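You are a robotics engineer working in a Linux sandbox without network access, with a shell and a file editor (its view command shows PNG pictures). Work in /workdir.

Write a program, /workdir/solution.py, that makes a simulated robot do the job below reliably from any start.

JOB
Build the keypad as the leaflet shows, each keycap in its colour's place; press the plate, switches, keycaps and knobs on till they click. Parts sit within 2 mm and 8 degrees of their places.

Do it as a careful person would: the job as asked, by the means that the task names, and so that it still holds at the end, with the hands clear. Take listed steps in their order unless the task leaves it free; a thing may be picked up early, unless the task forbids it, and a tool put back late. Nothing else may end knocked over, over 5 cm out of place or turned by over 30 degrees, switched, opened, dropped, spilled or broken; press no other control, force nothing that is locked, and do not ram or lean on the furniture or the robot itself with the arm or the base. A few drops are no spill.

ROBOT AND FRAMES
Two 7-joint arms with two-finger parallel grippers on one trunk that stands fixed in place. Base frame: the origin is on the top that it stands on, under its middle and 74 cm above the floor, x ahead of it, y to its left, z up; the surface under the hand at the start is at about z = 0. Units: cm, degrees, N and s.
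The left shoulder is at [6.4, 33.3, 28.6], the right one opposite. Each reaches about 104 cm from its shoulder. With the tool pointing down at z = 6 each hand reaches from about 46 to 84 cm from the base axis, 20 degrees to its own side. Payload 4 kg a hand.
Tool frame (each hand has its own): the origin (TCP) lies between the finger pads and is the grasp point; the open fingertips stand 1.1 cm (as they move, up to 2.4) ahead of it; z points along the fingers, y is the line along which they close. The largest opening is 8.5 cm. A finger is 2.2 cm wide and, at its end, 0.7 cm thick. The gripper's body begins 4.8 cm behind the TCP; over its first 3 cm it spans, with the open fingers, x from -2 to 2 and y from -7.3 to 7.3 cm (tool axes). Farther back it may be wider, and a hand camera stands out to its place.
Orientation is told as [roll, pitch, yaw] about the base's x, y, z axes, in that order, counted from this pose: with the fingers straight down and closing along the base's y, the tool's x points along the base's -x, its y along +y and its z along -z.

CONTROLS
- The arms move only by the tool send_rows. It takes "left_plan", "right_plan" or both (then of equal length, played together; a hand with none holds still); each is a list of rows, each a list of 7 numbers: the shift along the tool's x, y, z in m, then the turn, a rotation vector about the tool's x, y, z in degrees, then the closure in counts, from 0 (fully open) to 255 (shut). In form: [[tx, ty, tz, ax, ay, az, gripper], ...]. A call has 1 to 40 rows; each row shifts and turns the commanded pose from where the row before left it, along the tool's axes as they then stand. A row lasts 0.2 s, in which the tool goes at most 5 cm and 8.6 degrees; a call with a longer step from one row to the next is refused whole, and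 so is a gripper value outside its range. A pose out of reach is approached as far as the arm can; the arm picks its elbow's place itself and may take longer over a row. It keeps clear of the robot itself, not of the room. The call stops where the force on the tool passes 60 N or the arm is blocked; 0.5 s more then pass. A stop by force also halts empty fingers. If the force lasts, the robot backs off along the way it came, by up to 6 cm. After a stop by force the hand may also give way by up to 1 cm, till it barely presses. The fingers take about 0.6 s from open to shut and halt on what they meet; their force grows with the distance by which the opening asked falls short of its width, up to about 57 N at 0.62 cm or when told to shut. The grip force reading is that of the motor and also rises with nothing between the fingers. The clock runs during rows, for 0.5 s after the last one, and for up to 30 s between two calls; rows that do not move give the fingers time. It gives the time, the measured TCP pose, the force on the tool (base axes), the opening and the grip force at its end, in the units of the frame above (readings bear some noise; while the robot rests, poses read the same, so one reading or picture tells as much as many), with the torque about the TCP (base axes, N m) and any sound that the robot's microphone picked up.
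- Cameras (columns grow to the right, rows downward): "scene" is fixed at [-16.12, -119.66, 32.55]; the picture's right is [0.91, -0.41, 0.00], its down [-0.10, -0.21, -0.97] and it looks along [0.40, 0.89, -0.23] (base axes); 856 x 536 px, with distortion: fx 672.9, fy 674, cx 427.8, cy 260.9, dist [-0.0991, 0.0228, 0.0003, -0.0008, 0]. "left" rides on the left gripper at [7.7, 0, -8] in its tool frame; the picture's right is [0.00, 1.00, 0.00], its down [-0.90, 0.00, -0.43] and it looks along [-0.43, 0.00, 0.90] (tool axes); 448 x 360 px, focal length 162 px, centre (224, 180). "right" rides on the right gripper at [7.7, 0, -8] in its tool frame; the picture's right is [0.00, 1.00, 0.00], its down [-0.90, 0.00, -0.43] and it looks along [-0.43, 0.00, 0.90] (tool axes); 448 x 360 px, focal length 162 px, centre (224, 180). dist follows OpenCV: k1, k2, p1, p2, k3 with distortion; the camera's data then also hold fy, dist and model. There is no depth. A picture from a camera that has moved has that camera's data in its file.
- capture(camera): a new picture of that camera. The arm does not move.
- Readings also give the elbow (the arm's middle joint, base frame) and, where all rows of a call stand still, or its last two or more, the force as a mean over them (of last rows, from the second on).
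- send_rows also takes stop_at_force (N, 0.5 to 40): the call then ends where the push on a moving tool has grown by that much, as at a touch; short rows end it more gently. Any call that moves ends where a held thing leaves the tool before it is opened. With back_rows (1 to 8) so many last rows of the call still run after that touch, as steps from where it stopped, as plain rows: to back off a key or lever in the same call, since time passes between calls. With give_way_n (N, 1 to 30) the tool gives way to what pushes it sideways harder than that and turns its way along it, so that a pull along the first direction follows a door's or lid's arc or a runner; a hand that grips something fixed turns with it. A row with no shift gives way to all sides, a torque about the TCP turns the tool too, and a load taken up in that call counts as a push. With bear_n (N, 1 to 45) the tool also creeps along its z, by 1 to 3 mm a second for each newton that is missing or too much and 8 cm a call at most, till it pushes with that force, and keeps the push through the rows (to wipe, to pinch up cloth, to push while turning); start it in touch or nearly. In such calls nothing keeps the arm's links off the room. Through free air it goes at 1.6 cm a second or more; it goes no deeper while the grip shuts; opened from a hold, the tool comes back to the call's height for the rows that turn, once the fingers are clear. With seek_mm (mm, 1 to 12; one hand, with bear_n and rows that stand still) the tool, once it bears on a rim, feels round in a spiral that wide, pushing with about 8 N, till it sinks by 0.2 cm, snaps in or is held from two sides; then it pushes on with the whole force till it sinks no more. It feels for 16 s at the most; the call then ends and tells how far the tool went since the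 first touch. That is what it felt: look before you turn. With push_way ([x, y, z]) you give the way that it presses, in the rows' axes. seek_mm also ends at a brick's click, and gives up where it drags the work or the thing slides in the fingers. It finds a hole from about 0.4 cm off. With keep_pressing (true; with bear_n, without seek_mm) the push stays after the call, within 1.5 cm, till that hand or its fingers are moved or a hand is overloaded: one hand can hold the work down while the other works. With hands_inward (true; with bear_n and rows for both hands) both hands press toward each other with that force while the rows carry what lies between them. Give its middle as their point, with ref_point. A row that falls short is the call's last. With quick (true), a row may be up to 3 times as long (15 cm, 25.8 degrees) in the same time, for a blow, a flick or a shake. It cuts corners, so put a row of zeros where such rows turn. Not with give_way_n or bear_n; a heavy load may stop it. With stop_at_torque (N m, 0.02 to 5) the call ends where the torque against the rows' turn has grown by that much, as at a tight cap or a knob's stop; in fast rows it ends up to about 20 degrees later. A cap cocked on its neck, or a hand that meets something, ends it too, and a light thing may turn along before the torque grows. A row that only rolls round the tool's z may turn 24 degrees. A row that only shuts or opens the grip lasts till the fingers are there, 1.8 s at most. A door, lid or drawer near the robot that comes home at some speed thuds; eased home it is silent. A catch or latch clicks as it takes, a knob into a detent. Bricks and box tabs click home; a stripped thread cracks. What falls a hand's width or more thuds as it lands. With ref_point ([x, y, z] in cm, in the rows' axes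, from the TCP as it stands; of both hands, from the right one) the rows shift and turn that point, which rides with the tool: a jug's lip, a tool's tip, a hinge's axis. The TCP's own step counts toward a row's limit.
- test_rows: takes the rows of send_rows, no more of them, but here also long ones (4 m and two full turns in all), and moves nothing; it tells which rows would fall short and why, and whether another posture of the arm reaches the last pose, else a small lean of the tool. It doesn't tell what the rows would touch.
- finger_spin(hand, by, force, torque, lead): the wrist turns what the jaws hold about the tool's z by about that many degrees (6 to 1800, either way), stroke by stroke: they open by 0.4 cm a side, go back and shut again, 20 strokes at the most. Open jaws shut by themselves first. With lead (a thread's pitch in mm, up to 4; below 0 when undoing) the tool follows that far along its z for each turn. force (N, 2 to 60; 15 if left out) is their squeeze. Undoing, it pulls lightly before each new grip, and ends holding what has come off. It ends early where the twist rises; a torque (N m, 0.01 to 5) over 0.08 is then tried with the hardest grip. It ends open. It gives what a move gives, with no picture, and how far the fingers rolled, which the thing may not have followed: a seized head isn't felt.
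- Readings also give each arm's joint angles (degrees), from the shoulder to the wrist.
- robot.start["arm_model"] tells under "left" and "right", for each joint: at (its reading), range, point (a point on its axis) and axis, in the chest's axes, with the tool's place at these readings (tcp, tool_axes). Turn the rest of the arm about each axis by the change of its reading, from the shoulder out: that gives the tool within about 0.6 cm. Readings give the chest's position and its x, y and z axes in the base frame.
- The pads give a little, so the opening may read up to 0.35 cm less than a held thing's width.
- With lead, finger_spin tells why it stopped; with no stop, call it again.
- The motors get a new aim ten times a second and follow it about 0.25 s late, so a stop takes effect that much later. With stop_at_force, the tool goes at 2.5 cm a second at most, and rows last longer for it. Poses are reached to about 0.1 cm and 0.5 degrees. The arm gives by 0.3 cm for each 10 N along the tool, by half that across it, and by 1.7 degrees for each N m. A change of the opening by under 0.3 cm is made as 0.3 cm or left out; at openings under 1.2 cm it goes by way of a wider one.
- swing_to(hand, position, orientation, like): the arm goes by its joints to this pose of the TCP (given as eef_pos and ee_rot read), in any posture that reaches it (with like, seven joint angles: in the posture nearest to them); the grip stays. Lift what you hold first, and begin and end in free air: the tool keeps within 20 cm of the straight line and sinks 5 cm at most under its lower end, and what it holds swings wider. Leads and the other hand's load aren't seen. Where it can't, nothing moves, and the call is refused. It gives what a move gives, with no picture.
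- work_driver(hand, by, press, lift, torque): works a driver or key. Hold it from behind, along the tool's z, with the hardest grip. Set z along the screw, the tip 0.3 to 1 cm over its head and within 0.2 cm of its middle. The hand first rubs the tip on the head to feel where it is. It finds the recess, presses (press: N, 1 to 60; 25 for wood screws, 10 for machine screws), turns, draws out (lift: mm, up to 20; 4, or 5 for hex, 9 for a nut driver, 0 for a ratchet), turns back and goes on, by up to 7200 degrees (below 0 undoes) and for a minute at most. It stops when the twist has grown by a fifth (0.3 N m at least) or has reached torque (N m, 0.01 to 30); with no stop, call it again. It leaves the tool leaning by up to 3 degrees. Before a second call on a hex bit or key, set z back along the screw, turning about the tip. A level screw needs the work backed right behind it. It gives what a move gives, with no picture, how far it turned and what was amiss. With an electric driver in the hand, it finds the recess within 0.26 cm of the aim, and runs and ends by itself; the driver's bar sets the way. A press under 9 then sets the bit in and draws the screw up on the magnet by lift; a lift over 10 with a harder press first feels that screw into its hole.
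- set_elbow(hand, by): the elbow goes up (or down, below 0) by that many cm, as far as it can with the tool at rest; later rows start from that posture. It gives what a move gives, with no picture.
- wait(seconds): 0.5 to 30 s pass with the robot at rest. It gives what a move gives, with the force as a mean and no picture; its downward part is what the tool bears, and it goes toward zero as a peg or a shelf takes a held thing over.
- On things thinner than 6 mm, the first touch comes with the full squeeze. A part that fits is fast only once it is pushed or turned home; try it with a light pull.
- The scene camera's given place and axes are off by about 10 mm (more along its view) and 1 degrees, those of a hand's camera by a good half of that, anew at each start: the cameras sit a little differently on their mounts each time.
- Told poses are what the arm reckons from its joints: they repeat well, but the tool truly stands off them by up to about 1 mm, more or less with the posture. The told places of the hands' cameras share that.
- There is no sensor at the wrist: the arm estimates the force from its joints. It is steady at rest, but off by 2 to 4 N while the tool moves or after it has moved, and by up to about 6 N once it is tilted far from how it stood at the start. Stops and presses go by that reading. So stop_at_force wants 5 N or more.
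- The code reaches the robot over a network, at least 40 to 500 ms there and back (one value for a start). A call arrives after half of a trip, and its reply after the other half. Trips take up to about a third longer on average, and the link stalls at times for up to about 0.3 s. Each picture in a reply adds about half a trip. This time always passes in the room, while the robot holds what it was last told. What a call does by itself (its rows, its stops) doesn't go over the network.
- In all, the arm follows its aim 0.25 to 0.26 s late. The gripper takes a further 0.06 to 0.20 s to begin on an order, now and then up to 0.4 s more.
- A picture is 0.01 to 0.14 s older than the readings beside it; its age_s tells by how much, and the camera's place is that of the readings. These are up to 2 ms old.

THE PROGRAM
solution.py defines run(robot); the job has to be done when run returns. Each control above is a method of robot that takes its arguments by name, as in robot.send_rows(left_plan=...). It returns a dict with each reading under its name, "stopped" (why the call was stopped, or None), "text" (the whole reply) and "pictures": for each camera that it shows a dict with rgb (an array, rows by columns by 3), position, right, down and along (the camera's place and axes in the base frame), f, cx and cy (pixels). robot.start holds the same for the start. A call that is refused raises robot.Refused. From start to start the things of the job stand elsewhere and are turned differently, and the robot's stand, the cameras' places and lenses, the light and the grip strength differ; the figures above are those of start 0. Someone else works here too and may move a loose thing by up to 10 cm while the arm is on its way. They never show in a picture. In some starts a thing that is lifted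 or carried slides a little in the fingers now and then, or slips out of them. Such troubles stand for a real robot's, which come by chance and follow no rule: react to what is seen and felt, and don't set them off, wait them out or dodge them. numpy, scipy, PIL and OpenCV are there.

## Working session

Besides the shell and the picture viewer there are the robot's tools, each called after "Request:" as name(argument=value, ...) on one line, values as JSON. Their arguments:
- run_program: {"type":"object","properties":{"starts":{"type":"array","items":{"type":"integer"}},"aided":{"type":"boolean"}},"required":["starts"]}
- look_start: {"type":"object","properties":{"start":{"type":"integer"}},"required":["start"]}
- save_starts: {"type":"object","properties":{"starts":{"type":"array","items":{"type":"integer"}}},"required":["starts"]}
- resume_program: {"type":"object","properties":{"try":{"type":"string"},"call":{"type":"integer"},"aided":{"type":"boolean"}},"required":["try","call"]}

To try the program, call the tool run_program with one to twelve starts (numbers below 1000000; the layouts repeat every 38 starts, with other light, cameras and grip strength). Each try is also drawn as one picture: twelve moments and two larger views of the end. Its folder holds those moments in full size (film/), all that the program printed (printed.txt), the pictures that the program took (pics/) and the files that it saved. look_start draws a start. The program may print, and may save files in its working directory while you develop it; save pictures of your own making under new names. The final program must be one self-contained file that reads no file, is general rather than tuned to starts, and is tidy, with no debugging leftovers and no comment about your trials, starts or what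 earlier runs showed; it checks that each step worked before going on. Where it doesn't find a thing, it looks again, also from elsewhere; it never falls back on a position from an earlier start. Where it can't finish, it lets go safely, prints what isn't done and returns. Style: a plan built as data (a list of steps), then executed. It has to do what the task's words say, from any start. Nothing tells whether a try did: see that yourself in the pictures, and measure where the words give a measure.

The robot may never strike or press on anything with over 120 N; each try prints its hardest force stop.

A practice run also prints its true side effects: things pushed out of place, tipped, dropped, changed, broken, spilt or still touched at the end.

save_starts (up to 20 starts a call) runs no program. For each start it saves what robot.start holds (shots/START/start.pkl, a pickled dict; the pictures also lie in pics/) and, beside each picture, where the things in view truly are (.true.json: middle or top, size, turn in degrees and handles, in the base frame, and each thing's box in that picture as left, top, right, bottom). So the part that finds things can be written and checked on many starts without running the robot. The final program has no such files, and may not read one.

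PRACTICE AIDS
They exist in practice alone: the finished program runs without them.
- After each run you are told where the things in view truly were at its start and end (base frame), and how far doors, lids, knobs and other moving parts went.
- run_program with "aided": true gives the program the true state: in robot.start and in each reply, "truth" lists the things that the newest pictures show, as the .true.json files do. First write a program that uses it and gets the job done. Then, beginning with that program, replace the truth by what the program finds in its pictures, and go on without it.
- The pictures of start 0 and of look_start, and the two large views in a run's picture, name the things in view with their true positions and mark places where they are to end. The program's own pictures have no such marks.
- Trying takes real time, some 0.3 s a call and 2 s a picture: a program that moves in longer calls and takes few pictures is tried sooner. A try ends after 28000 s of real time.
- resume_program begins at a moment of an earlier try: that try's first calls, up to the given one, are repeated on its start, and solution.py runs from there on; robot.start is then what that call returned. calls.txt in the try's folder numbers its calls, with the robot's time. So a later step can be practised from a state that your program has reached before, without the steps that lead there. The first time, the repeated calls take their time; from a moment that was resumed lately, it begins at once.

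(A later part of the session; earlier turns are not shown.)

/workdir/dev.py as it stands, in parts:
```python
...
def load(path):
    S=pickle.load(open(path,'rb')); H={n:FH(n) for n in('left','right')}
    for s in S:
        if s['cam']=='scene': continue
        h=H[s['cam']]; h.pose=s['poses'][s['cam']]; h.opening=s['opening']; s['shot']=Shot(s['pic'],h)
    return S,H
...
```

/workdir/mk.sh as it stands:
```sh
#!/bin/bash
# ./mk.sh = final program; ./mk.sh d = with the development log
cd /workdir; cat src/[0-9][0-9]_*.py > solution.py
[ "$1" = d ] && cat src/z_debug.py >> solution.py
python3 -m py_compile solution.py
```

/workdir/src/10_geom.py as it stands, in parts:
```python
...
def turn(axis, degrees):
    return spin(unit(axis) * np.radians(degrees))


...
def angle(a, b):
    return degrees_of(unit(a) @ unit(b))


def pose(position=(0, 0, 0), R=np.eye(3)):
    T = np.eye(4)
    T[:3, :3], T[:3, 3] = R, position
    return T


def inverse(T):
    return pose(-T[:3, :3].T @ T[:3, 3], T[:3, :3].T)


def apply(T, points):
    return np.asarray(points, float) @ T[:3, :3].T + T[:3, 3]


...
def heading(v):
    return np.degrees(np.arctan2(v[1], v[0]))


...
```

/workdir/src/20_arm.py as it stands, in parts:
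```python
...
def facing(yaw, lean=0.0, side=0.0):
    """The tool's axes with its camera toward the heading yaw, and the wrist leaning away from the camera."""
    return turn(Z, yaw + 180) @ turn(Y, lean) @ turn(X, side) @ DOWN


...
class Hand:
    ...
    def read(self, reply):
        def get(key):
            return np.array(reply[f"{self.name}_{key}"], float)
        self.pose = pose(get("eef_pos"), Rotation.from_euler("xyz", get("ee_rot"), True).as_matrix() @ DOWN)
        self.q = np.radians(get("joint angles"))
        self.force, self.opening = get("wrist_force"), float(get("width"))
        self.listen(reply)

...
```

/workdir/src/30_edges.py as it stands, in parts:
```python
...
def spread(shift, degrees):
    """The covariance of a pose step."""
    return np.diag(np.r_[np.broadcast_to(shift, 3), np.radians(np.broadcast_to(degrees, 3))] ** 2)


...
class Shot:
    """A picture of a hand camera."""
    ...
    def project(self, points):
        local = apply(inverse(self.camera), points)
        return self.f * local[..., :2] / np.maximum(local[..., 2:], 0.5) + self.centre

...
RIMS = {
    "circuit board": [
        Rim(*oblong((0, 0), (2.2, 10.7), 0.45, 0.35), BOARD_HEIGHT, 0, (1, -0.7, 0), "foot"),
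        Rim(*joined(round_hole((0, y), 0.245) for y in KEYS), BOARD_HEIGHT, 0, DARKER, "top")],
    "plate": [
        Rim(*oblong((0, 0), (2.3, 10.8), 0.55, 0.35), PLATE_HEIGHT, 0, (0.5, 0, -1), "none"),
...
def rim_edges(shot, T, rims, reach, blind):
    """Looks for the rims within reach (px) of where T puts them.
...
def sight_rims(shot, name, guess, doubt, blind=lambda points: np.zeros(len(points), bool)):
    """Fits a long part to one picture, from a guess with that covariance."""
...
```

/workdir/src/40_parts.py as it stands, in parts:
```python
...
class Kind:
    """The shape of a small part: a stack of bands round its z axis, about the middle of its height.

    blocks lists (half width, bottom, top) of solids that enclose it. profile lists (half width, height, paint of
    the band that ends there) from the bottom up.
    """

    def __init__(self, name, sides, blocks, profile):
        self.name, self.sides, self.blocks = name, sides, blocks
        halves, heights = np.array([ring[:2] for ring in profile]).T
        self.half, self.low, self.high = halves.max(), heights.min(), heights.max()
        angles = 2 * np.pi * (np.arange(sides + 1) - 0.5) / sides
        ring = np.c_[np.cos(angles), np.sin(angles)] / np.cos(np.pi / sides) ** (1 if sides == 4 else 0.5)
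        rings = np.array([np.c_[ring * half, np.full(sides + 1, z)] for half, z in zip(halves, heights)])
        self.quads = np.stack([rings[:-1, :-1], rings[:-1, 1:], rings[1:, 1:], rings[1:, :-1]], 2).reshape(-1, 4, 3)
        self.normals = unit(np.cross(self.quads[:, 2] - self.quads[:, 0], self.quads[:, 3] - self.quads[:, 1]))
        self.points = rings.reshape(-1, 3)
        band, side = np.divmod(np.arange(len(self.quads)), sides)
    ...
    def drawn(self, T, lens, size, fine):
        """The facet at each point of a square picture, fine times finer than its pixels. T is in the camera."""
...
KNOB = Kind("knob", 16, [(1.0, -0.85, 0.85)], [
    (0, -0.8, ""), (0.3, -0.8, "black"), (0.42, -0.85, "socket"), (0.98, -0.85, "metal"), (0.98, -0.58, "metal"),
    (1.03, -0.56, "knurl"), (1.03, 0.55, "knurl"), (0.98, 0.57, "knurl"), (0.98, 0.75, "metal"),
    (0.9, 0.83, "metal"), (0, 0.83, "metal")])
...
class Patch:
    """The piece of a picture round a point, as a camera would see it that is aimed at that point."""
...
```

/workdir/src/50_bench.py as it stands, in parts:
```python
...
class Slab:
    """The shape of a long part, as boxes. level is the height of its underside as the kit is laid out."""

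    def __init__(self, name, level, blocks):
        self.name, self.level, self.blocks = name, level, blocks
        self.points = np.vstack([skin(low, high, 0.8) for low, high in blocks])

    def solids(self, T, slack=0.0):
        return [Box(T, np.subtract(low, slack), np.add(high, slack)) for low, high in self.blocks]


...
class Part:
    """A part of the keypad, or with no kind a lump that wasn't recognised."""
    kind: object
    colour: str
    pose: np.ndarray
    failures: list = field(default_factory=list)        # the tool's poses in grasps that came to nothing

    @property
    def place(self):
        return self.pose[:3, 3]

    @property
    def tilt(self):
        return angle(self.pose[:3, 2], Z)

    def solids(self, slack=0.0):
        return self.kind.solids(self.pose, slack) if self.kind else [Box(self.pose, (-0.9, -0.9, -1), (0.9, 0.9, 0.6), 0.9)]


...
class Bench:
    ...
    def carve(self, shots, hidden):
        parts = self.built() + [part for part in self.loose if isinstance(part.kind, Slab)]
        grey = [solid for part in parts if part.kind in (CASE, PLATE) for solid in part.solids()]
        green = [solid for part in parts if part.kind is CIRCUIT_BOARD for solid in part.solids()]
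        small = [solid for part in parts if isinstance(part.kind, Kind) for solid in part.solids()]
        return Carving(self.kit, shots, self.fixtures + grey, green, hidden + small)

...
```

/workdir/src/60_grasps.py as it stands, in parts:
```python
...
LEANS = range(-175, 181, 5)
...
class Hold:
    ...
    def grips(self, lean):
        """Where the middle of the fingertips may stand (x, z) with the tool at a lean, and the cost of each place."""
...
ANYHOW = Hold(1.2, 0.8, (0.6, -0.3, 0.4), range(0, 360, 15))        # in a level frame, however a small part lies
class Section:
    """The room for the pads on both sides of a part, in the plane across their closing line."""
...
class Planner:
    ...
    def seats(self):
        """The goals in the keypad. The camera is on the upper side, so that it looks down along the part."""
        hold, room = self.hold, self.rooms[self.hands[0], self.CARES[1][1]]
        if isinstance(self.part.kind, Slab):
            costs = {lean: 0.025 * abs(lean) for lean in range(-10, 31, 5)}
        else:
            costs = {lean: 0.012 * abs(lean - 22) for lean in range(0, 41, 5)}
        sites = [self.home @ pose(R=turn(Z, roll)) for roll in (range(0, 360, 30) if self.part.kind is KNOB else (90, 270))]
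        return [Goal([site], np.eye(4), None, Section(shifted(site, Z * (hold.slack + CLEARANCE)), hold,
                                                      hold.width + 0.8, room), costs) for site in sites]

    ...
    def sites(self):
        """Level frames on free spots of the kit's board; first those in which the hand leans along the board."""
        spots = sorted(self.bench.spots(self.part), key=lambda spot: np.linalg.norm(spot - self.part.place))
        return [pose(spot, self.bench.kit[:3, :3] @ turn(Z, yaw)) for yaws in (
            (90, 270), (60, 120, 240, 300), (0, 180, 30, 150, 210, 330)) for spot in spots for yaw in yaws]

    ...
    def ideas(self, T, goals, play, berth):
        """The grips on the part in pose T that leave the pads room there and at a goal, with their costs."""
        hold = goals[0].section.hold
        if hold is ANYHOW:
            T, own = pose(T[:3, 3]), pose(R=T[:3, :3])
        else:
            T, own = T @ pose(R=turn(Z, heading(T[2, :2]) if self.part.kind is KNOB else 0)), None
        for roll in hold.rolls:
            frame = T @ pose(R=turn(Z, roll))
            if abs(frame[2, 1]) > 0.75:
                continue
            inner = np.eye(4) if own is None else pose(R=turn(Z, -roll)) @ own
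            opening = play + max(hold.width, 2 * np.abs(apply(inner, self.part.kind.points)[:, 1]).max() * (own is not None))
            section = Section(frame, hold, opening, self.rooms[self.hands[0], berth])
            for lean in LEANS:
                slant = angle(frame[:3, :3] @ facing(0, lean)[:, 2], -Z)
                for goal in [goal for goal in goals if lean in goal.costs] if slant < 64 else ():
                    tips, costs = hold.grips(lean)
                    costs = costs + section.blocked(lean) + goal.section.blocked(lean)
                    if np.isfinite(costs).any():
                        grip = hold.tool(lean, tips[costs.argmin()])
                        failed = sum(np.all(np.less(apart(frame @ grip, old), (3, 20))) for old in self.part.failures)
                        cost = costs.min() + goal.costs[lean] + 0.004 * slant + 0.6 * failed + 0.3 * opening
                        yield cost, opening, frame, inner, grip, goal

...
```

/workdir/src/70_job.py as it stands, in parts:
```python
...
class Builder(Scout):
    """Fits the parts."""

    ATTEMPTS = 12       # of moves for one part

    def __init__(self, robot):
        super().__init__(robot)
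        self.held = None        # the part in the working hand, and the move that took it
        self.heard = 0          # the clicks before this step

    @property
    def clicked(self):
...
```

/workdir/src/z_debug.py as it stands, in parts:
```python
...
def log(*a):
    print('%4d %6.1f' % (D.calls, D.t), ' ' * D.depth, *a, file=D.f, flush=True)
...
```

```bash
cd /workdir && ls runs/018_start0/pics/*.png | head -8; ls runs/018_start0/pics/*.png | wc -l; head -12 runs/018_start0/calls.txt | cut -c1-150; cat > d2.py <<'E'
import pickle,time,glob,sys
for f in sorted(glob.glob('src/[0-9][0-9]_*.py')): exec(compile(open(f).read(),f,'exec'))
np.set_printoptions(precision=2,suppress=True,linewidth=200)
class FH:
    def picture(s): return s.pic
class Run:
    """shots of a run, by call number in log.txt"""
    def __init__(s,name):
        s.dir=glob.glob('runs/*%s'%name)[-1]; s.S=pickle.load(open(s.dir+'/shots.pkl','rb'))
        P=sorted([p for p in glob.glob(s.dir+'/pics/*.png') if not p.split('/')[-1].startswith('000')],key=lambda p:int(p.split('/')[-1].split('_')[0]))
        assert len(P)==len(s.S),(len(P),len(s.S))
        for d,p in zip(s.S,P): d['png']=p
        s.final={n:[d['mount'] for d in s.S if d['cam']==n][-1] for n in('left','right')}
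    def rec(s,call): return [d for d in s.S if d['call']<=call][-1]
    def shot(s,call):
        d=s.rec(call) if not isinstance(call,dict) else call
        h=FH(); h.name=d['cam']; h.pose=d['pose']; h.opening=d['opening']; h.mount=s.final[h.name]; h.calibrated=d['calibrated']
        h.pic=dict(d['pic'],rgb=cv2.imread(d['png'])[:,:,::-1]); sh=Shot(h); h.calibrated=True; sh.call=d['call']; sh.truth=d['truth']; sh.tag=d['tag']; return sh
def montage(ims,n):
    h,w=ims[0].shape[:2]; rows=(len(ims)+n-1)//n
    W=np.zeros((rows*h,n*w,3),np.uint8)
    for i,im in enumerate(ims): W[i//n*h:(i//n+1)*h,i%n*w:(i%n+1)*w]=im
    return W
def bgr(shot,k=1): return cv2.resize((shot.rgb[:,:,::-1]*255).astype(np.uint8),None,fx=k,fy=k,interpolation=cv2.INTER_CUBIC)
def overlay(kind,shot,T,size=56,k=3,lines=True):
    p=Patch(shot,T[:3,3],size); im=cv2.resize((p.rgb[:,:,::-1]*(.4+.6*p.free[...,None])*255).astype(np.uint8),None,fx=k,fy=k,interpolation=cv2.INTER_CUBIC)
    if not lines: return im
    L=kind.drawn(inverse(p.camera)@T,p.lens,size,k); e=np.zeros(L.shape,bool); e[1:]|=L[1:]!=L[:-1]; e[:,1:]|=L[:,1:]!=L[:,:-1]
    if kind.sides>4:
        B=np.array([0]+[np.flatnonzero(kind.facet==f)[0]//kind.sides+1 for f in range(1,len(kind.paints))])[L]; e[:]=0; e[1:]|=B[1:]!=B[:-1]; e[:,1:]|=B[:,1:]!=B[:,:-1]
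    im[e]=(im[e]*.5+np.array([255,255,0])*.5).astype(np.uint8)
    return im
def rimview(shot,name,T,k=3,blind=lambda p:np.zeros(len(p),bool)):
    im=bgr(shot,k); E=rim_edges(shot,T,RIMS[name],2,blind)
    if E:
        for p,n,o,c in zip(shot.project(E[0]),*E[1:]):
            cv2.circle(im,tuple(np.round((p+.5)*k-.5).astype(int).tolist()),2,(0,255,0) if abs(o)<.7 and c>.2 else (0,0,255) if c>.2 else (255,0,255),-1)
    return im
def deg(d): return d*np.array([1,1,1,57.3,57.3,57.3])
def tilt_of(T): return angle(T[:3,2],Z)
E
cat > t30.py <<'E'
exec(open('d2.py').read())
r=Run('018_start0'); s=r.shot(76)
T=pose((31.35,-30.47,2.18))
x=sight_rims(s,'circuit board',T,spread((0.12,0.12,0.03),(.3,.3,.5))); print(x.match,x.pose[:3,3])
cv2.imwrite('tmp/a.png',rimview(s,'circuit board',x.pose))
E
./py t30.py
```

```text
runs/018_start0/pics/000_left.png
runs/018_start0/pics/000_right.png
runs/018_start0/pics/000_scene.png
runs/018_start0/pics/009_right.png
runs/018_start0/pics/013_right.png
runs/018_start0/pics/016_right.png
runs/018_start0/pics/018_right.png
runs/018_start0/pics/020_right.png
96
1 1.6 s send_rows
2 2.9 s send_rows
3 7.6 s send_rows
4 12.2 s send_rows
5 15.7 s send_rows
6 17.6 s send_rows
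7 17.7 s capture
8 23.3 s send_rows
9 26.7 s send_rows
10 26.9 s capture
11 28.9 s send_rows
12 29.0 s capture
0.9894179894179894 [ 31.36 -30.44   2.2 ]
```

View /workdir/tmp/a.png

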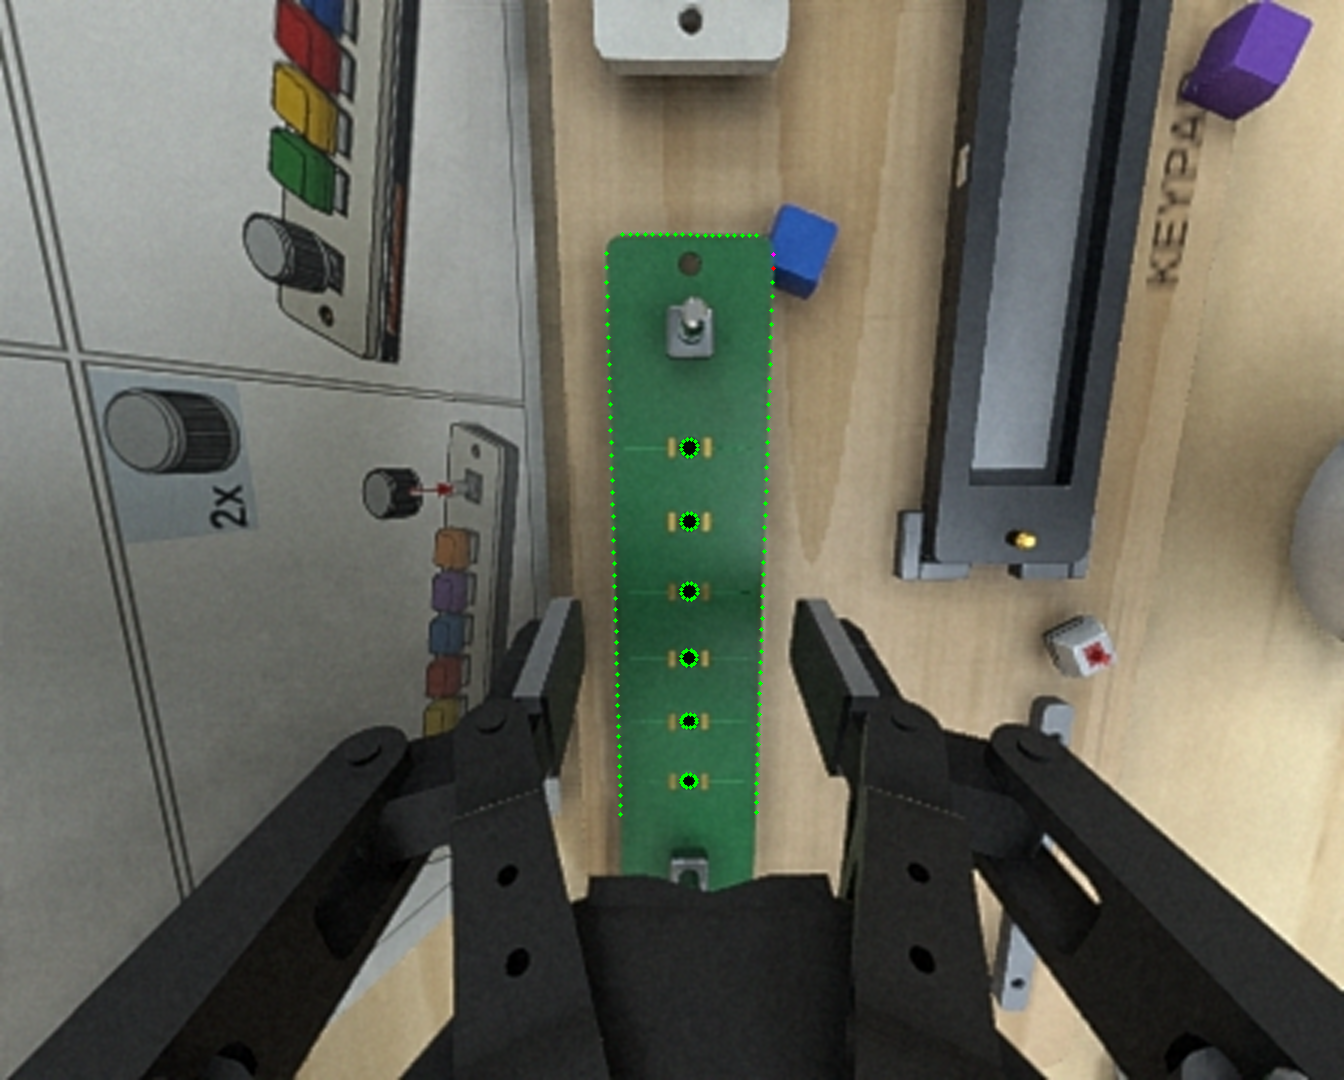

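```bash
cd /workdir && python3 - <<'E'
p='src/60_grasps.py'
s=open(p).read()
old=s[s.index("        hold = goals[0].section.hold\n        if hold is ANYHOW:"):s.index("                    tips, costs = hold.grips(lean)\n                    costs = costs + section")]
new='''        hold, kind = goals[0].section.hold, self.part.kind
        for roll in hold.rolls:
            frame = pose(T[:3, 3]) if hold is ANYHOW else T @ pose(R=turn(Z, heading(T[2, :2]) if kind is KNOB else 0))
            frame = frame @ pose(R=turn(Z, roll))
            if abs(frame[2, 1]) > 0.75:
                continue
            inner = inverse(frame) @ T if hold is ANYHOW or kind.long else np.eye(4)    # the part in the frame
            opening = play + (2 * np.abs(apply(inner, kind.points)[:, 1]).max() if hold is ANYHOW else hold.width)
            section = Section(frame, hold, opening, self.rooms[self.hands[0], berth])
            ends = [goal for goal in goals if not kind.long or goal.sites[0][:3, 0] @ frame[:3, 0] > 0]
            for lean in LEANS:
                slant = angle(frame[:3, :3] @ facing(0, lean)[:, 2], -Z)
                for goal in [goal for goal in ends if lean in goal.costs] if slant < 64 else ():
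'''
s=s.replace(old,new)
s=s.replace("isinstance(self.part.kind, Slab)","self.part.kind.long")
open(p,'w').write(s)
p='src/50_bench.py'
s=open(p).read()
s=s.replace('''as the kit is laid out."""

    def __init__(self, name, level''','''as the kit is laid out."""

    long = True

    def __init__(self, name, level''')
s=s.replace('''    @property
    def tilt(self):''','''    @property
    def long(self):
        return bool(self.kind) and self.kind.long

    @property
    def tilt(self):''')
s=s.replace("isinstance(part.kind, Slab)","part.long").replace("if isinstance(part.kind, Kind) for","if not part.long for")
open(p,'w').write(s)
p='src/40_parts.py'
s=open(p).read()
s=s.replace('''from the bottom up.
    """

''','''from the bottom up.
    """

    long = False

''')
open(p,'w').write(s)
p='src/70_job.py'
s=open(p).read()
s=s.replace("isinstance(part.kind, Slab)","part.long")
open(p,'w').write(s)
E
sed -i 's/ATTEMPTS = 12 /ATTEMPTS = 7 /' src/70_job.py; grep -n "isinstance" src/[0-9]*.py; ./mk.sh d
```

```text
(no output)
```

Request:
run_program(starts=[0,23], aided=true)

```text
start 0: the program ran to its end; ended at 1623 s after 771 calls; force stops 0; side effects: none; picture: runs/019_start0/film.png
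truly, at the start (base frame, cm): keypad circuit board middle [31.3, -30.4, 3.5], turned -90.0 degrees; switch plate middle [31.3, -55.6, 2.5], turned -90.0 degrees; key switch middle [22.6, -8.4, 0.9], turned 20.0 degrees; key switch middle [18.9, -29.4, 1.9], turned -61.0 degrees; key switch middle [33.1, -15.6, 1.9], turned 161.0 degrees; key switch middle [26.3, -18.1, 1.9], turned -70.0 degrees; square keycap middle [16.5, -49.7, 1.6], turned -68.0 degrees; square keycap middle [14.2, -68.0, 0.9], turned 16.0 degrees; square keycap middle [27.2, -66.4, 1.6], turned -36.0 degrees; square keycap middle [28.3, -41.0, 1.6], turned 159.0 degrees; square keycap middle [16.6, -45.6, 1.6], turned 161.0 degrees; square keycap middle [16.7, -73.8, 1.6], turned 13.0 degrees; encoder knob middle [32.2, -9.3, 0.9], turned 77.0 degrees; encoder knob middle [23.9, -76.8, 1.0], turned -179.0 degrees; keypad leaflet middle [45.4, -43.7, 13.3], turned -90.0 degrees; badge tin middle [27.0, -3.0, 0.9], turned -100.0 degrees
truly, at the end (base frame, cm): keypad circuit board middle [21.7, -43.1, 3.5], turned -90.0 degrees; switch plate middle [21.7, -43.1, 2.6], turned -90.0 degrees; key switch middle [21.7, -37.8, 3.0], turned -90.0 degrees; key switch middle [21.7, -44.1, 3.0], turned 0.0 degrees; key switch middle [21.7, -39.9, 3.0], turned 0.0 degrees; key switch middle [21.7, -46.2, 3.0], turned 90.0 degrees; key switch middle [21.7, -42.0, 3.0], turned 0.0 degrees; key switch middle [21.7, -48.3, 3.0], turned 180.0 degrees; square keycap middle [21.7, -37.8, 4.1], turned -180.0 degrees; square keycap middle [21.7, -39.9, 4.1], turned 90.0 degrees; square keycap middle [21.7, -42.0, 4.1], turned -90.0 degrees; square keycap middle [21.7, -44.1, 4.1], turned 90.0 degrees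; square keycap middle [21.7, -46.2, 4.1], turned 180.0 degrees; square keycap middle [21.7, -48.3, 4.1], turned 90.0 degrees; encoder knob middle [21.7, -34.9, 4.4], turned 120.0 degrees; encoder knob middle [21.7, -51.3, 4.4], turned 31.0 degrees
knob at -8.2: the knob isn't where it should be
calls 771 shots 141 sim 1623 cpu 169 real 2043

start 23: the program ran to its end; ended at 575 s after 278 calls; force stops 0; side effects: none; picture: runs/019_start23/film.png
truly, at the start (base frame, cm): keypad circuit board middle [31.3, -30.4, 3.5], turned -90.0 degrees; switch plate middle [31.3, -55.6, 2.5], turned -90.0 degrees; key switch middle [36.2, -14.9, 0.9], turned 157.0 degrees; key switch middle [26.2, -48.5, 1.9], turned -94.0 degrees; key switch middle [18.5, -56.5, 1.9], turned 3.0 degrees; key switch middle [26.9, -35.7, 1.9], turned 100.0 degrees; key switch middle [15.0, -9.1, 0.9], turned -117.0 degrees; key switch middle [16.5, -40.2, 1.9], turned -114.0 degrees; square keycap middle [30.3, -34.4, 1.6], turned 55.0 degrees; square keycap middle [20.9, -74.7, 1.6], turned -12.0 degrees; square keycap middle [34.4, -74.3, 1.6], turned 78.0 degrees; square keycap middle [36.2, -69.9, 0.6], turned 113.0 degrees; square keycap middle [23.3, -68.6, 1.6], turned 36.0 degrees; square keycap middle [14.9, -74.6, 0.6], turned -173.0 degrees; encoder knob middle [16.4, -20.8, 1.9], turned -47.0 degrees; encoder knob middle [29.2, -72.4, 1.9], turned -110.0 degrees
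truly, at the end (base frame, cm): keypad circuit board middle [21.7, -43.0, 3.5], turned -90.0 degrees; switch plate middle [21.7, -43.0, 2.6], turned -90.0 degrees; key switch middle [36.2, -14.9, 0.9], turned 160.0 degrees; key switch middle [26.2, -48.5, 1.9], turned -94.0 degrees; key switch middle [18.5, -56.5, 1.9], turned 3.0 degrees; key switch middle [30.2, -30.5, 1.8], turned -101.0 degrees; key switch middle [21.7, -37.8, 3.0], turned -180.0 degrees; key switch middle [16.5, -40.2, 1.9], turned -114.0 degrees; square keycap middle [30.3, -34.4, 1.6], turned 55.0 degrees; square keycap middle [20.9, -74.7, 1.6], turned -12.0 degrees; square keycap middle [34.4, -74.3, 1.6], turned 78.0 degrees; square keycap middle [36.2, -69.9, 0.6], turned 113.0 degrees; square keycap middle [23.3, -68.6, 1.6], turned 36.0 degrees; square keycap middle [14.9, -74.6, 0.6], turned -173.0 degrees; encoder knob middle [16.4, -20.8, 1.9], turned -47.0 degrees; encoder knob middle [29.2, -72.4, 1.9], turned -110.0 degrees
switch at +5.2: the switch doesn't click
switch at +3.2: the switch isn't where it should be
switch at +3.2: the switch isn't where it should be
switch at +3.2: the switch isn't where it should be
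switch at +3.2: the left hand falls short of its aim
~~~^^^^^^^^^^^^^^^^^^^^^^^^^^
  File "solution.py", line 391, in run
    stopped = self.send(poses + poses[-1:])
  File "solution.py", line 382, in send
    reply = self.robot.send_rows(**{f"{self.name}_plan": rows}, **options)
  File "solution.py", line 2179, in call
    r = getattr(s.r, n)(**k); D.calls += 1; D.t = r.get('t', D.t); D.reply = r
           ~~~~~~~~~~~~^^
Refused: row 1 steps farther than a row can; nothing moved

calls 277 shots 63 sim 574 cpu 74 real 707
```

```bash
cd /workdir; tail -n +4 runs/019_start23/log.txt | cut -c1-210
```

```text
  70  149.2  fit =========== circuit board
  70  149.2    inspect inspect circuit board [ 31.29 -30.33   2.19]
  74  184.2    inspect = True left [ 31.28 -30.32   2.24] t0 y-0 TRUE err [-0.03  0.08  0.04] t0 y-90.0 
  74  184.2    take left open 5.5 [ 31.27 -30.25   4.45] y-90 l15 s-0 -> [ 21.68 -42.89   4.4 ] y-90 l15 s0 SEAT
  77  191.5     measure = [ 31.29 -30.29   2.22] t0 y-0 TRUE err [-0.01  0.11  0.02] t0 y-90.0 | moved [ 0.01  0.03 -0.01  0.1   0.12  0.04] | match 0.99 
  79  194.9     feel = False off [0.03 0.05 0.  ] F [1.5 1.1 3.9] w 5.50 
  81  197.4    take = opening 4.42 
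  81  197.4      aim_at_seat beside
  83  199.5       measure = [ 27.65 -42.96   3.73] t0 y0 TRUE err [0.06 0.13 0.03] t0 y-90.0 | moved [-0.05  0.04 -0.03  0.52  0.37  0.02] | match 0.93 
  83  199.5       sight_keypad = [ 21.67 -42.89   1.01] y0.09 match 0.96 
  86  205.8      feel = False off [ 0.02 -0.03  0.2 ] F [1.9 2.4 4.8] w 4.42 
  86  205.8     let_go let go
  90  209.4     measure = [ 21.7  -42.92   2.29] t1 y0 TRUE err [-0.01  0.07  0.09] t0 y-90.0 | moved [ 0.03 -0.03  0.08  0.47 -0.36 -0.04] | match 0.71 
  90  209.4  fit = True 
  90  209.4  fit =========== plate
  90  209.4    inspect inspect plate [ 31.29 -55.53   2.21]
  97  226.6    inspect = True right [ 31.32 -55.53   2.24] t0 y-0 TRUE err [0.02 0.07 0.  ] t0 y-90.0 
  97  226.6    take right open 5.6 [ 31.31 -55.77   4.62] y90 l20 s0 -> [ 21.67 -43.13   4.73] y90 l20 s-0 SEAT
 101  235.3     measure = [ 31.32 -55.6    2.23] t0 y-0 TRUE err [ 0.02 -0.   -0.01] t0 y-90.0 | moved [-0.   -0.07 -0.01  0.22  0.09 -0.05] | match 1.00 
 103  238.9     feel = False off [0.03 0.03 0.01] F [-0.2 -1.5  0.8] w 5.63 
 105  241.3    take = opening 4.61 
 105  241.3      aim_at_seat beside
 107  243.3       measure = [ 27.63 -42.87   5.6 ] t0 y0 TRUE err [ 0.03  0.04 -0.04] t0 y-90.0 | moved [ 0.02 -0.01 -0.05 -0.28  0.25  0.01] | match 0.99 
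 107  243.3       sight_keypad = [ 21.73 -43.02   1.04] y-0.04 match 0.89 
 113  252.3      reach = off [-0.02 -0.02 -0.03 -0.25 -0.13  0.28] 
 114  255.1       ! send_rows stopped in row 10 (right hand): the force on the tool changed by as much as was asked; the commanded pose now 
 114  255.1      feel = True off [0.01 0.01 0.16] F [-0.8 -0.7  0.4] w 4.61 
 114  255.1     let_go let go
 118  258.7     measure = [ 21.7  -43.     2.54] t0 y-0 TRUE err [-0. -0.  0.] t0 y-90.0 | moved [-0.03  0.01 -0.06 -0.05 -0.27 -0.06] | match 1.00 
 118  258.7    press_with_fingertips 
 122  265.6      ! send_rows stopped in row 8 (right hand): the force on the tool changed by as much as was asked; the commanded pose now l
 122  265.6     feel = True off [ 0.01 -0.02  0.58] F [-1.4 -1.7  2.2] w 0.00 
 123  267.5     bear = 10 {} tip [ 21.7  -42.22   3.29] F [-1.6 -1.4 10.2] w 0.00 
 124  269.5     bear = 16 {} tip [ 21.69 -42.22   3.27] F [-1.3 -1.2 17. ] w 0.00 
 125  271.4     bear = 23 {} tip [ 21.68 -42.23   3.26] F [-1.2 -1.1 23.3] w 0.00 
 126  273.4      ! send_rows  heard: snap
 126  273.4     bear = 31 {} tip [ 21.69 -42.23   3.16] F [-0.7 -0.6 29.4] w 0.00 
 127  275.3     bear = 1.5 {} tip [ 21.68 -42.23   3.23] F [-1.8 -1.1  1.3] w 0.00 
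 128  276.8  fit = True 
 128  276.8  fit =========== switch at +5.2
 128  276.8    inspect inspect switch [15.01 -9.01  0.77]
 133  287.9    inspect = True right [15.06 -9.05  0.92] t0 y-27 TRUE err [0.06 0.05 0.02] t0 y-117.0 
 133  287.9    take left open 2.6 [14.95 -8.99  3.13] y-27 l10 s0 -> [ 21.74 -37.64   5.18] y-90 l10 s0 SEAT
 138  304.3     measure = [14.97 -9.02  0.92] t1 y-27 TRUE err [-0.03  0.08  0.02] t0 y-117.0 | moved [-0.09  0.03  0.    0.76 -0.45  0.04] | gains [2.7 1.4] 
 140  309.0     feel = False off [ 0.03 -0.   -0.09] F [1.2 1.  4.3] w 2.56 
 142  312.0    take = opening 1.57 
 142  312.0      aim_at_seat beside
 145  318.4       measure = [ 26.17 -37.66   6.38] t1 y-90 TRUE err [-0.03  0.24 -0.12] t1 y-180.0 | moved [-0.01  0.12 -0.14  0.44 -0.75  0.09] | gains [1.8 1. ] 
 145  318.4       sight_keypad = [ 21.7  -42.89   1.04] y0.02 match 1.00 
 150  327.9       ! send_rows stopped in row 13 (left hand): the force on the tool changed by as much as was asked; the commanded pose now l
 150  327.9      feel = True off [-0.02  0.06  0.23] F [0.3 2.6 4.8] w 1.57 
 150  327.9     let_go let go
 154  331.9     sight_keypad = [ 21.7  -42.9    1.01] y-0.00 match 1.00 
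 154  331.9     measure = [ 21.71 -37.69   3.2 ] t2 y-88 TRUE err [0.01 0.11 0.  ] t0 y-179.0 | moved [-0.   -0.05 -0.02 -1.97  0.12  1.83] | gains [2.8 2.1] 
 154  331.9    press_with_fingertips 
 158  338.7     feel = False off [ 0.01 -0.04  0.42] F [0.7 3.6 6.3] w 0.00 
 159  340.0    TROUBLE in advance the switch doesn't click
 159  340.0   recover 
 159  340.0    inspect inspect switch [ 21.71 -37.69   3.2 ]
 164  347.0    inspect = True left [ 21.63 -37.65   3.1 ] t5 y-180 TRUE err [-0.07  0.05 -0.1 ] t0 y-180.0 
 164  347.0    press_with_fingertips 
 169  358.2      ! send_rows stopped in row 9 (left hand): the force on the tool changed by as much as was asked; the commanded pose now li
 169  358.2     feel = True off [-0.06 -0.1   0.58] F [2.1 2.7 4.2] w 0.00 
 170  360.2     bear = 10 {} tip [ 21.66 -38.67   4.1 ] F [-0.1  5.6 10.8] w 0.00 
 171  362.1      ! send_rows  heard: snap
 171  362.1     bear = 16 {} tip [ 21.65 -38.66   3.96] F [-0.3  8.8 15.8] w 0.00 
 172  364.0     bear = 1.5 {} tip [ 21.64 -38.64   4.11] F [1.4 1.6 1.9] w 0.00 
 173  365.4  fit = True (4s)
 173  365.4  fit =========== switch at +3.2
 173  365.4    inspect inspect switch [ 36.24 -14.86   0.85]
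 178  376.5    inspect = True left [ 36.09 -14.81   0.92] t0 y157 TRUE err [-0.11  0.09  0.02] t0 y157.0 
 178  376.5    take left open 2.6 [ 36.15 -14.84   3.22] y-23 l20 s0 -> [ 21.7  -39.82   5.27] y-90 l20 s0 SEAT
 182  387.4     measure = [ 36.09 -14.79   0.92] t1 y-25 TRUE err [-0.11  0.11  0.02] t0 y157.0 | moved [ 0.    0.03  0.   -0.47  0.96 -2.55] | gains [2.5 1.5] 
 184  392.0     feel = False off [ 0.04 -0.04  0.04] F [0.7 2.7 2.6] w 2.53 
 186  395.1    take = opening 1.57 
 186  395.1      aim_at_seat beside
 188  398.5        TROUBLE in measure the switch isn't where it should be
 188  398.5   recover 
 190  401.3    lay_down [ 36.09 -14.81   0.92]
 192  408.4     feel = False off [-0.04  0.04  0.06] F [0.6 1.8 2.8] w 1.57 
 192  408.4     let_go let go
 194  411.1    inspect inspect switch [ 36.09 -14.81   0.92]
 199  419.0    inspect = True left [ 36.12 -14.82   0.92] t0 y-19 TRUE err [-0.08  0.08  0.02] t0 y159.0 
 199  419.0    take left open 2.6 [ 36.08 -14.81   3.22] y-19 l20 s0 -> [ 21.7  -39.72   5.27] y-90 l20 s0 SEAT
 202  426.9     measure = [ 36.1  -14.81   0.92] t1 y-20 TRUE err [-0.1   0.09  0.02] t0 y159.0 | moved [-0.02  0.01  0.   -0.14  0.69 -0.83] | gains [2.6 1.6] 
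 204  431.6     feel = False off [ 0.01 -0.01  0.  ] F [3.7 0.8 1.2] w 2.59 
 206  434.5    take = opening 1.57 
 206  434.5      aim_at_seat beside
 209  439.6        TROUBLE in measure the switch isn't where it should be
 209  439.6   recover 
 211  442.5    lay_down [ 36.12 -14.82   0.92]
 213  449.9     feel = False off [-0.    0.04  0.01] F [ 2.5 -0.4  3.2] w 1.57 
 213  449.9     let_go let go
 215  452.7    inspect inspect switch [ 26.94 -35.63   1.82]
 220  459.3    inspect = True left [ 26.9  -35.62   1.92] t0 y-168 TRUE err [-0.    0.08  0.02] t0 y100.0 
 220  459.3    take left open 2.6 [ 26.87 -35.5    4.13] y-78 l10 s0 -> [ 21.7  -39.63   5.18] y-90 l10 s0 SEAT
 223  466.4     measure = [ 26.88 -35.62   1.92] t1 y-81 TRUE err [-0.02  0.08  0.02] t0 y100.0 | moved [-0.01  0.    0.    0.68 -0.54 -2.53] | gains [2.5 1.7] 
 225  470.2     feel = False off [-0.04  0.02 -0.04] F [-0.6  2.7  1.9] w 2.56 
 227  472.9    take = opening 1.57 
 227  472.9      aim_at_seat beside
 229  474.2       measure = [ 26.13 -39.62   6.28] t3 y-90 TRUE err [ 0.03  0.18 -0.11] t1 y92.0 | moved [ 0.    0.07 -0.17  2.52  0.3  -0.13] | gains [2.  1.1] 
 229  474.2       sight_keypad = [ 21.71 -42.91   1.  ] y0.04 match 0.99 
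 232  481.1       ! send_rows stopped in row 12 (left hand): the force on the tool changed by as much as was asked; the commanded pose now l
 232  481.1      feel = True off [ 0.01 -0.01  0.36] F [0.4 3.3 3.3] w 1.57 
 232  481.1     let_go let go
 236  484.9     sight_keypad = [ 21.71 -42.92   0.99] y0.01 match 1.00 
 236  484.9      TROUBLE in measure the switch isn't where it should be
 236  484.9   recover 
 236  484.9    inspect inspect switch [ 21.72 -39.76   3.18]
 241  492.4    inspect = True left [ 21.67 -39.82   3.33] t56 y124 TRUE err [-0.02  0.08 -0.07] t55 y123.0 
 241  492.4    take left* open 3.0 [ 21.72 -40.     5.52] y-75 l5 s0 -> [ 29.98 -30.27   4.3 ] y90 l5 s0 release 56 rest 56
 244  508.6     measure = [ 21.7  -39.83   3.33] t56 y126 TRUE err [ 0.    0.07 -0.07] t55 y123.0 | moved [ 0.03 -0.01 -0.    0.1  -1.49  2.26] | gains [2.2 2. ] 
 246  512.9     feel = False off [-0.05 -0.01  0.06] F [-0.4  2.5  1.2] w 3.01 
 248  516.5    take = opening 1.57 
 248  516.5    lay_down [ 29.98 -30.45   2.11]
 251  528.2     feel = False off [-0.04 -0.01 -0.04] F [0.3 0.1 2.2] w 1.57 
 251  528.2     let_go let go
 253  530.7    inspect inspect switch [ 16.48 -40.17   1.82]
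 258  539.3    inspect = True left [ 16.49 -40.08   1.92] t0 y156 TRUE err [-0.01  0.12  0.02] t0 y-114.0 
 258  539.3    take left open 2.6 [ 16.54 -39.97   4.13] y-114 l10 s0 -> [ 21.71 -39.65   5.18] y-90 l10 s0 SEAT
 261  549.3      ! send_rows  left hand out of reach, approached as far as the arm can: row 5 (row 5: the arm would meet the robot's body; short by 0.3 cm and 5.0 degrees)
 261  549.3     travel = OFF [-0.19 -0.38  1.21] 
 262  549.3     measure = [ 16.51 -40.09   1.92] t0 y-112 TRUE err [0.01 0.11 0.02] t0 y-114.0 | moved [ 0.02 -0.01 -0.    0.19 -0.03  1.52] | gains [2.4 1.7] 
 263  550.6      ! send_rows  left hand out of reach, approached as far as the arm can: row 1 (row 1: the arm would meet the robot's body; short by 0.6 cm and 3.0 degrees)
 264  551.6      ! send_rows  left hand out of reach, approached as far as the arm can: row 1 (row 1: the arm would meet the robot's body; short by 1.0 cm and 7.0 degrees)
 265  552.5      ! send_rows  left hand out of reach, approached as far as the arm can: row 1 (row 1: the arm would meet the robot's body; short by 1.0 cm and 7.0 degrees)
 266  553.4      ! send_rows  left hand out of reach, approached as far as the arm can: row 1 (row 1: the arm would meet the robot's body; short by 1.0 cm and 7.0 degrees)
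 267  554.4      ! send_rows  left hand out of reach, approached as far as the arm can: row 1 (row 1: the arm would meet the robot's body; short by 1.0 cm and 7.0 degrees)
 267  554.4      TROUBLE in reach the left hand falls short of its aim
 267  554.4   recover 
 267  554.4    inspect inspect switch [ 16.51 -40.09   1.92]
 268  555.6      ! send_rows  left hand out of reach, approached as far as the arm can: row 1 (row 1: the arm would meet the robot's body; short by 2.9 cm and 0.0 degrees)
 272  563.0    inspect = True left [ 16.52 -40.1    1.92] t0 y157 TRUE err [0.02 0.1  0.02] t0 y-114.0 
 272  563.0    take left open 2.6 [ 16.68 -39.71   4.24] y-113 l30 s0 -> [ 21.71 -39.35   5.29] y-90 l30 s0 SEAT
 274  571.3      ! send_rows  left hand out of reach, approached as far as the arm can: row 20 (row 20: the arm would meet the robot's body; short by 0.4 cm and 0.0 degrees)
 275  573.0     travel = OFF [-0.02  0.03  7.39] 
 276  573.0     measure = [ 16.55 -40.1    1.92] t1 y-114 TRUE err [0.05 0.1  0.02] t0 y-114.0 | moved [ 0.03  0.    0.    0.08 -0.95 -0.51] | gains [2.7 2. ] 
 277  574.4      ! send_rows  left hand out of reach, approached as far as the arm can: row 1 (row 1: the arm would meet the robot's body; short by 0.9 cm and 0.0 degrees)
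Traceback (most recent call last):
  File "solution.py", line 2235, in run
    try: _run(Spy(robot))
         ~~~~^^^^^^^^^^^^
  File "solution.py", line 2149, in run
    if not builder.fit(step):
           ~~~~~~~~~~~^^^^^^
  File "solution.py", line 2191, in new
    try: r = old(self, *a, **k)
             ~~~^^^^^^^^^^^^^^^
  File "solution.py", line 2133, in fit
    part = self.advance(step)
  File "solution.py", line 2191, in new
    try: r = old(self, *a, **k)
             ~~~^^^^^^^^^^^^^^^
  File "solution.py", line 2112, in advance
    self.take(part, move)
    ~~~~~~~~~^^^^^^^^^^^^
  File "solution.py", line 2191, in new
    try: r = old(self, *a, **k)
             ~~~^^^^^^^^^^^^^^^
  File "solution.py", line 1975, in take
    hand.reach(self.above(hand, T), 0.1)
    ~~~~~~~~~~^^^^^^^^^^^^^^^^^^^^^^^^^^
  File "solution.py", line 2191, in new
    try: r = old(self, *a, **k)
             ~~~^^^^^^^^^^^^^^^
  File "solution.py", line 407, in reach
    self.run([shifted(T, 0.3 * Z), T])
    ~~~~~~~~^^^^^^^^^^^^^^^^^^^^^^^^^^
  File "solution.py", line 391, in run
    stopped = self.send(poses + poses[-1:])
  File "solution.py", line 382, in send
    reply = self.robot.send_rows(**{f"{self.name}_plan": rows}, **options)
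  File "solution.py", line 2179, in call
    r = getattr(s.r, n)(**k); D.calls += 1; D.t = r.get('t', D.t); D.reply = r
Refused: row 1 steps farther than a row can; nothing moved
```

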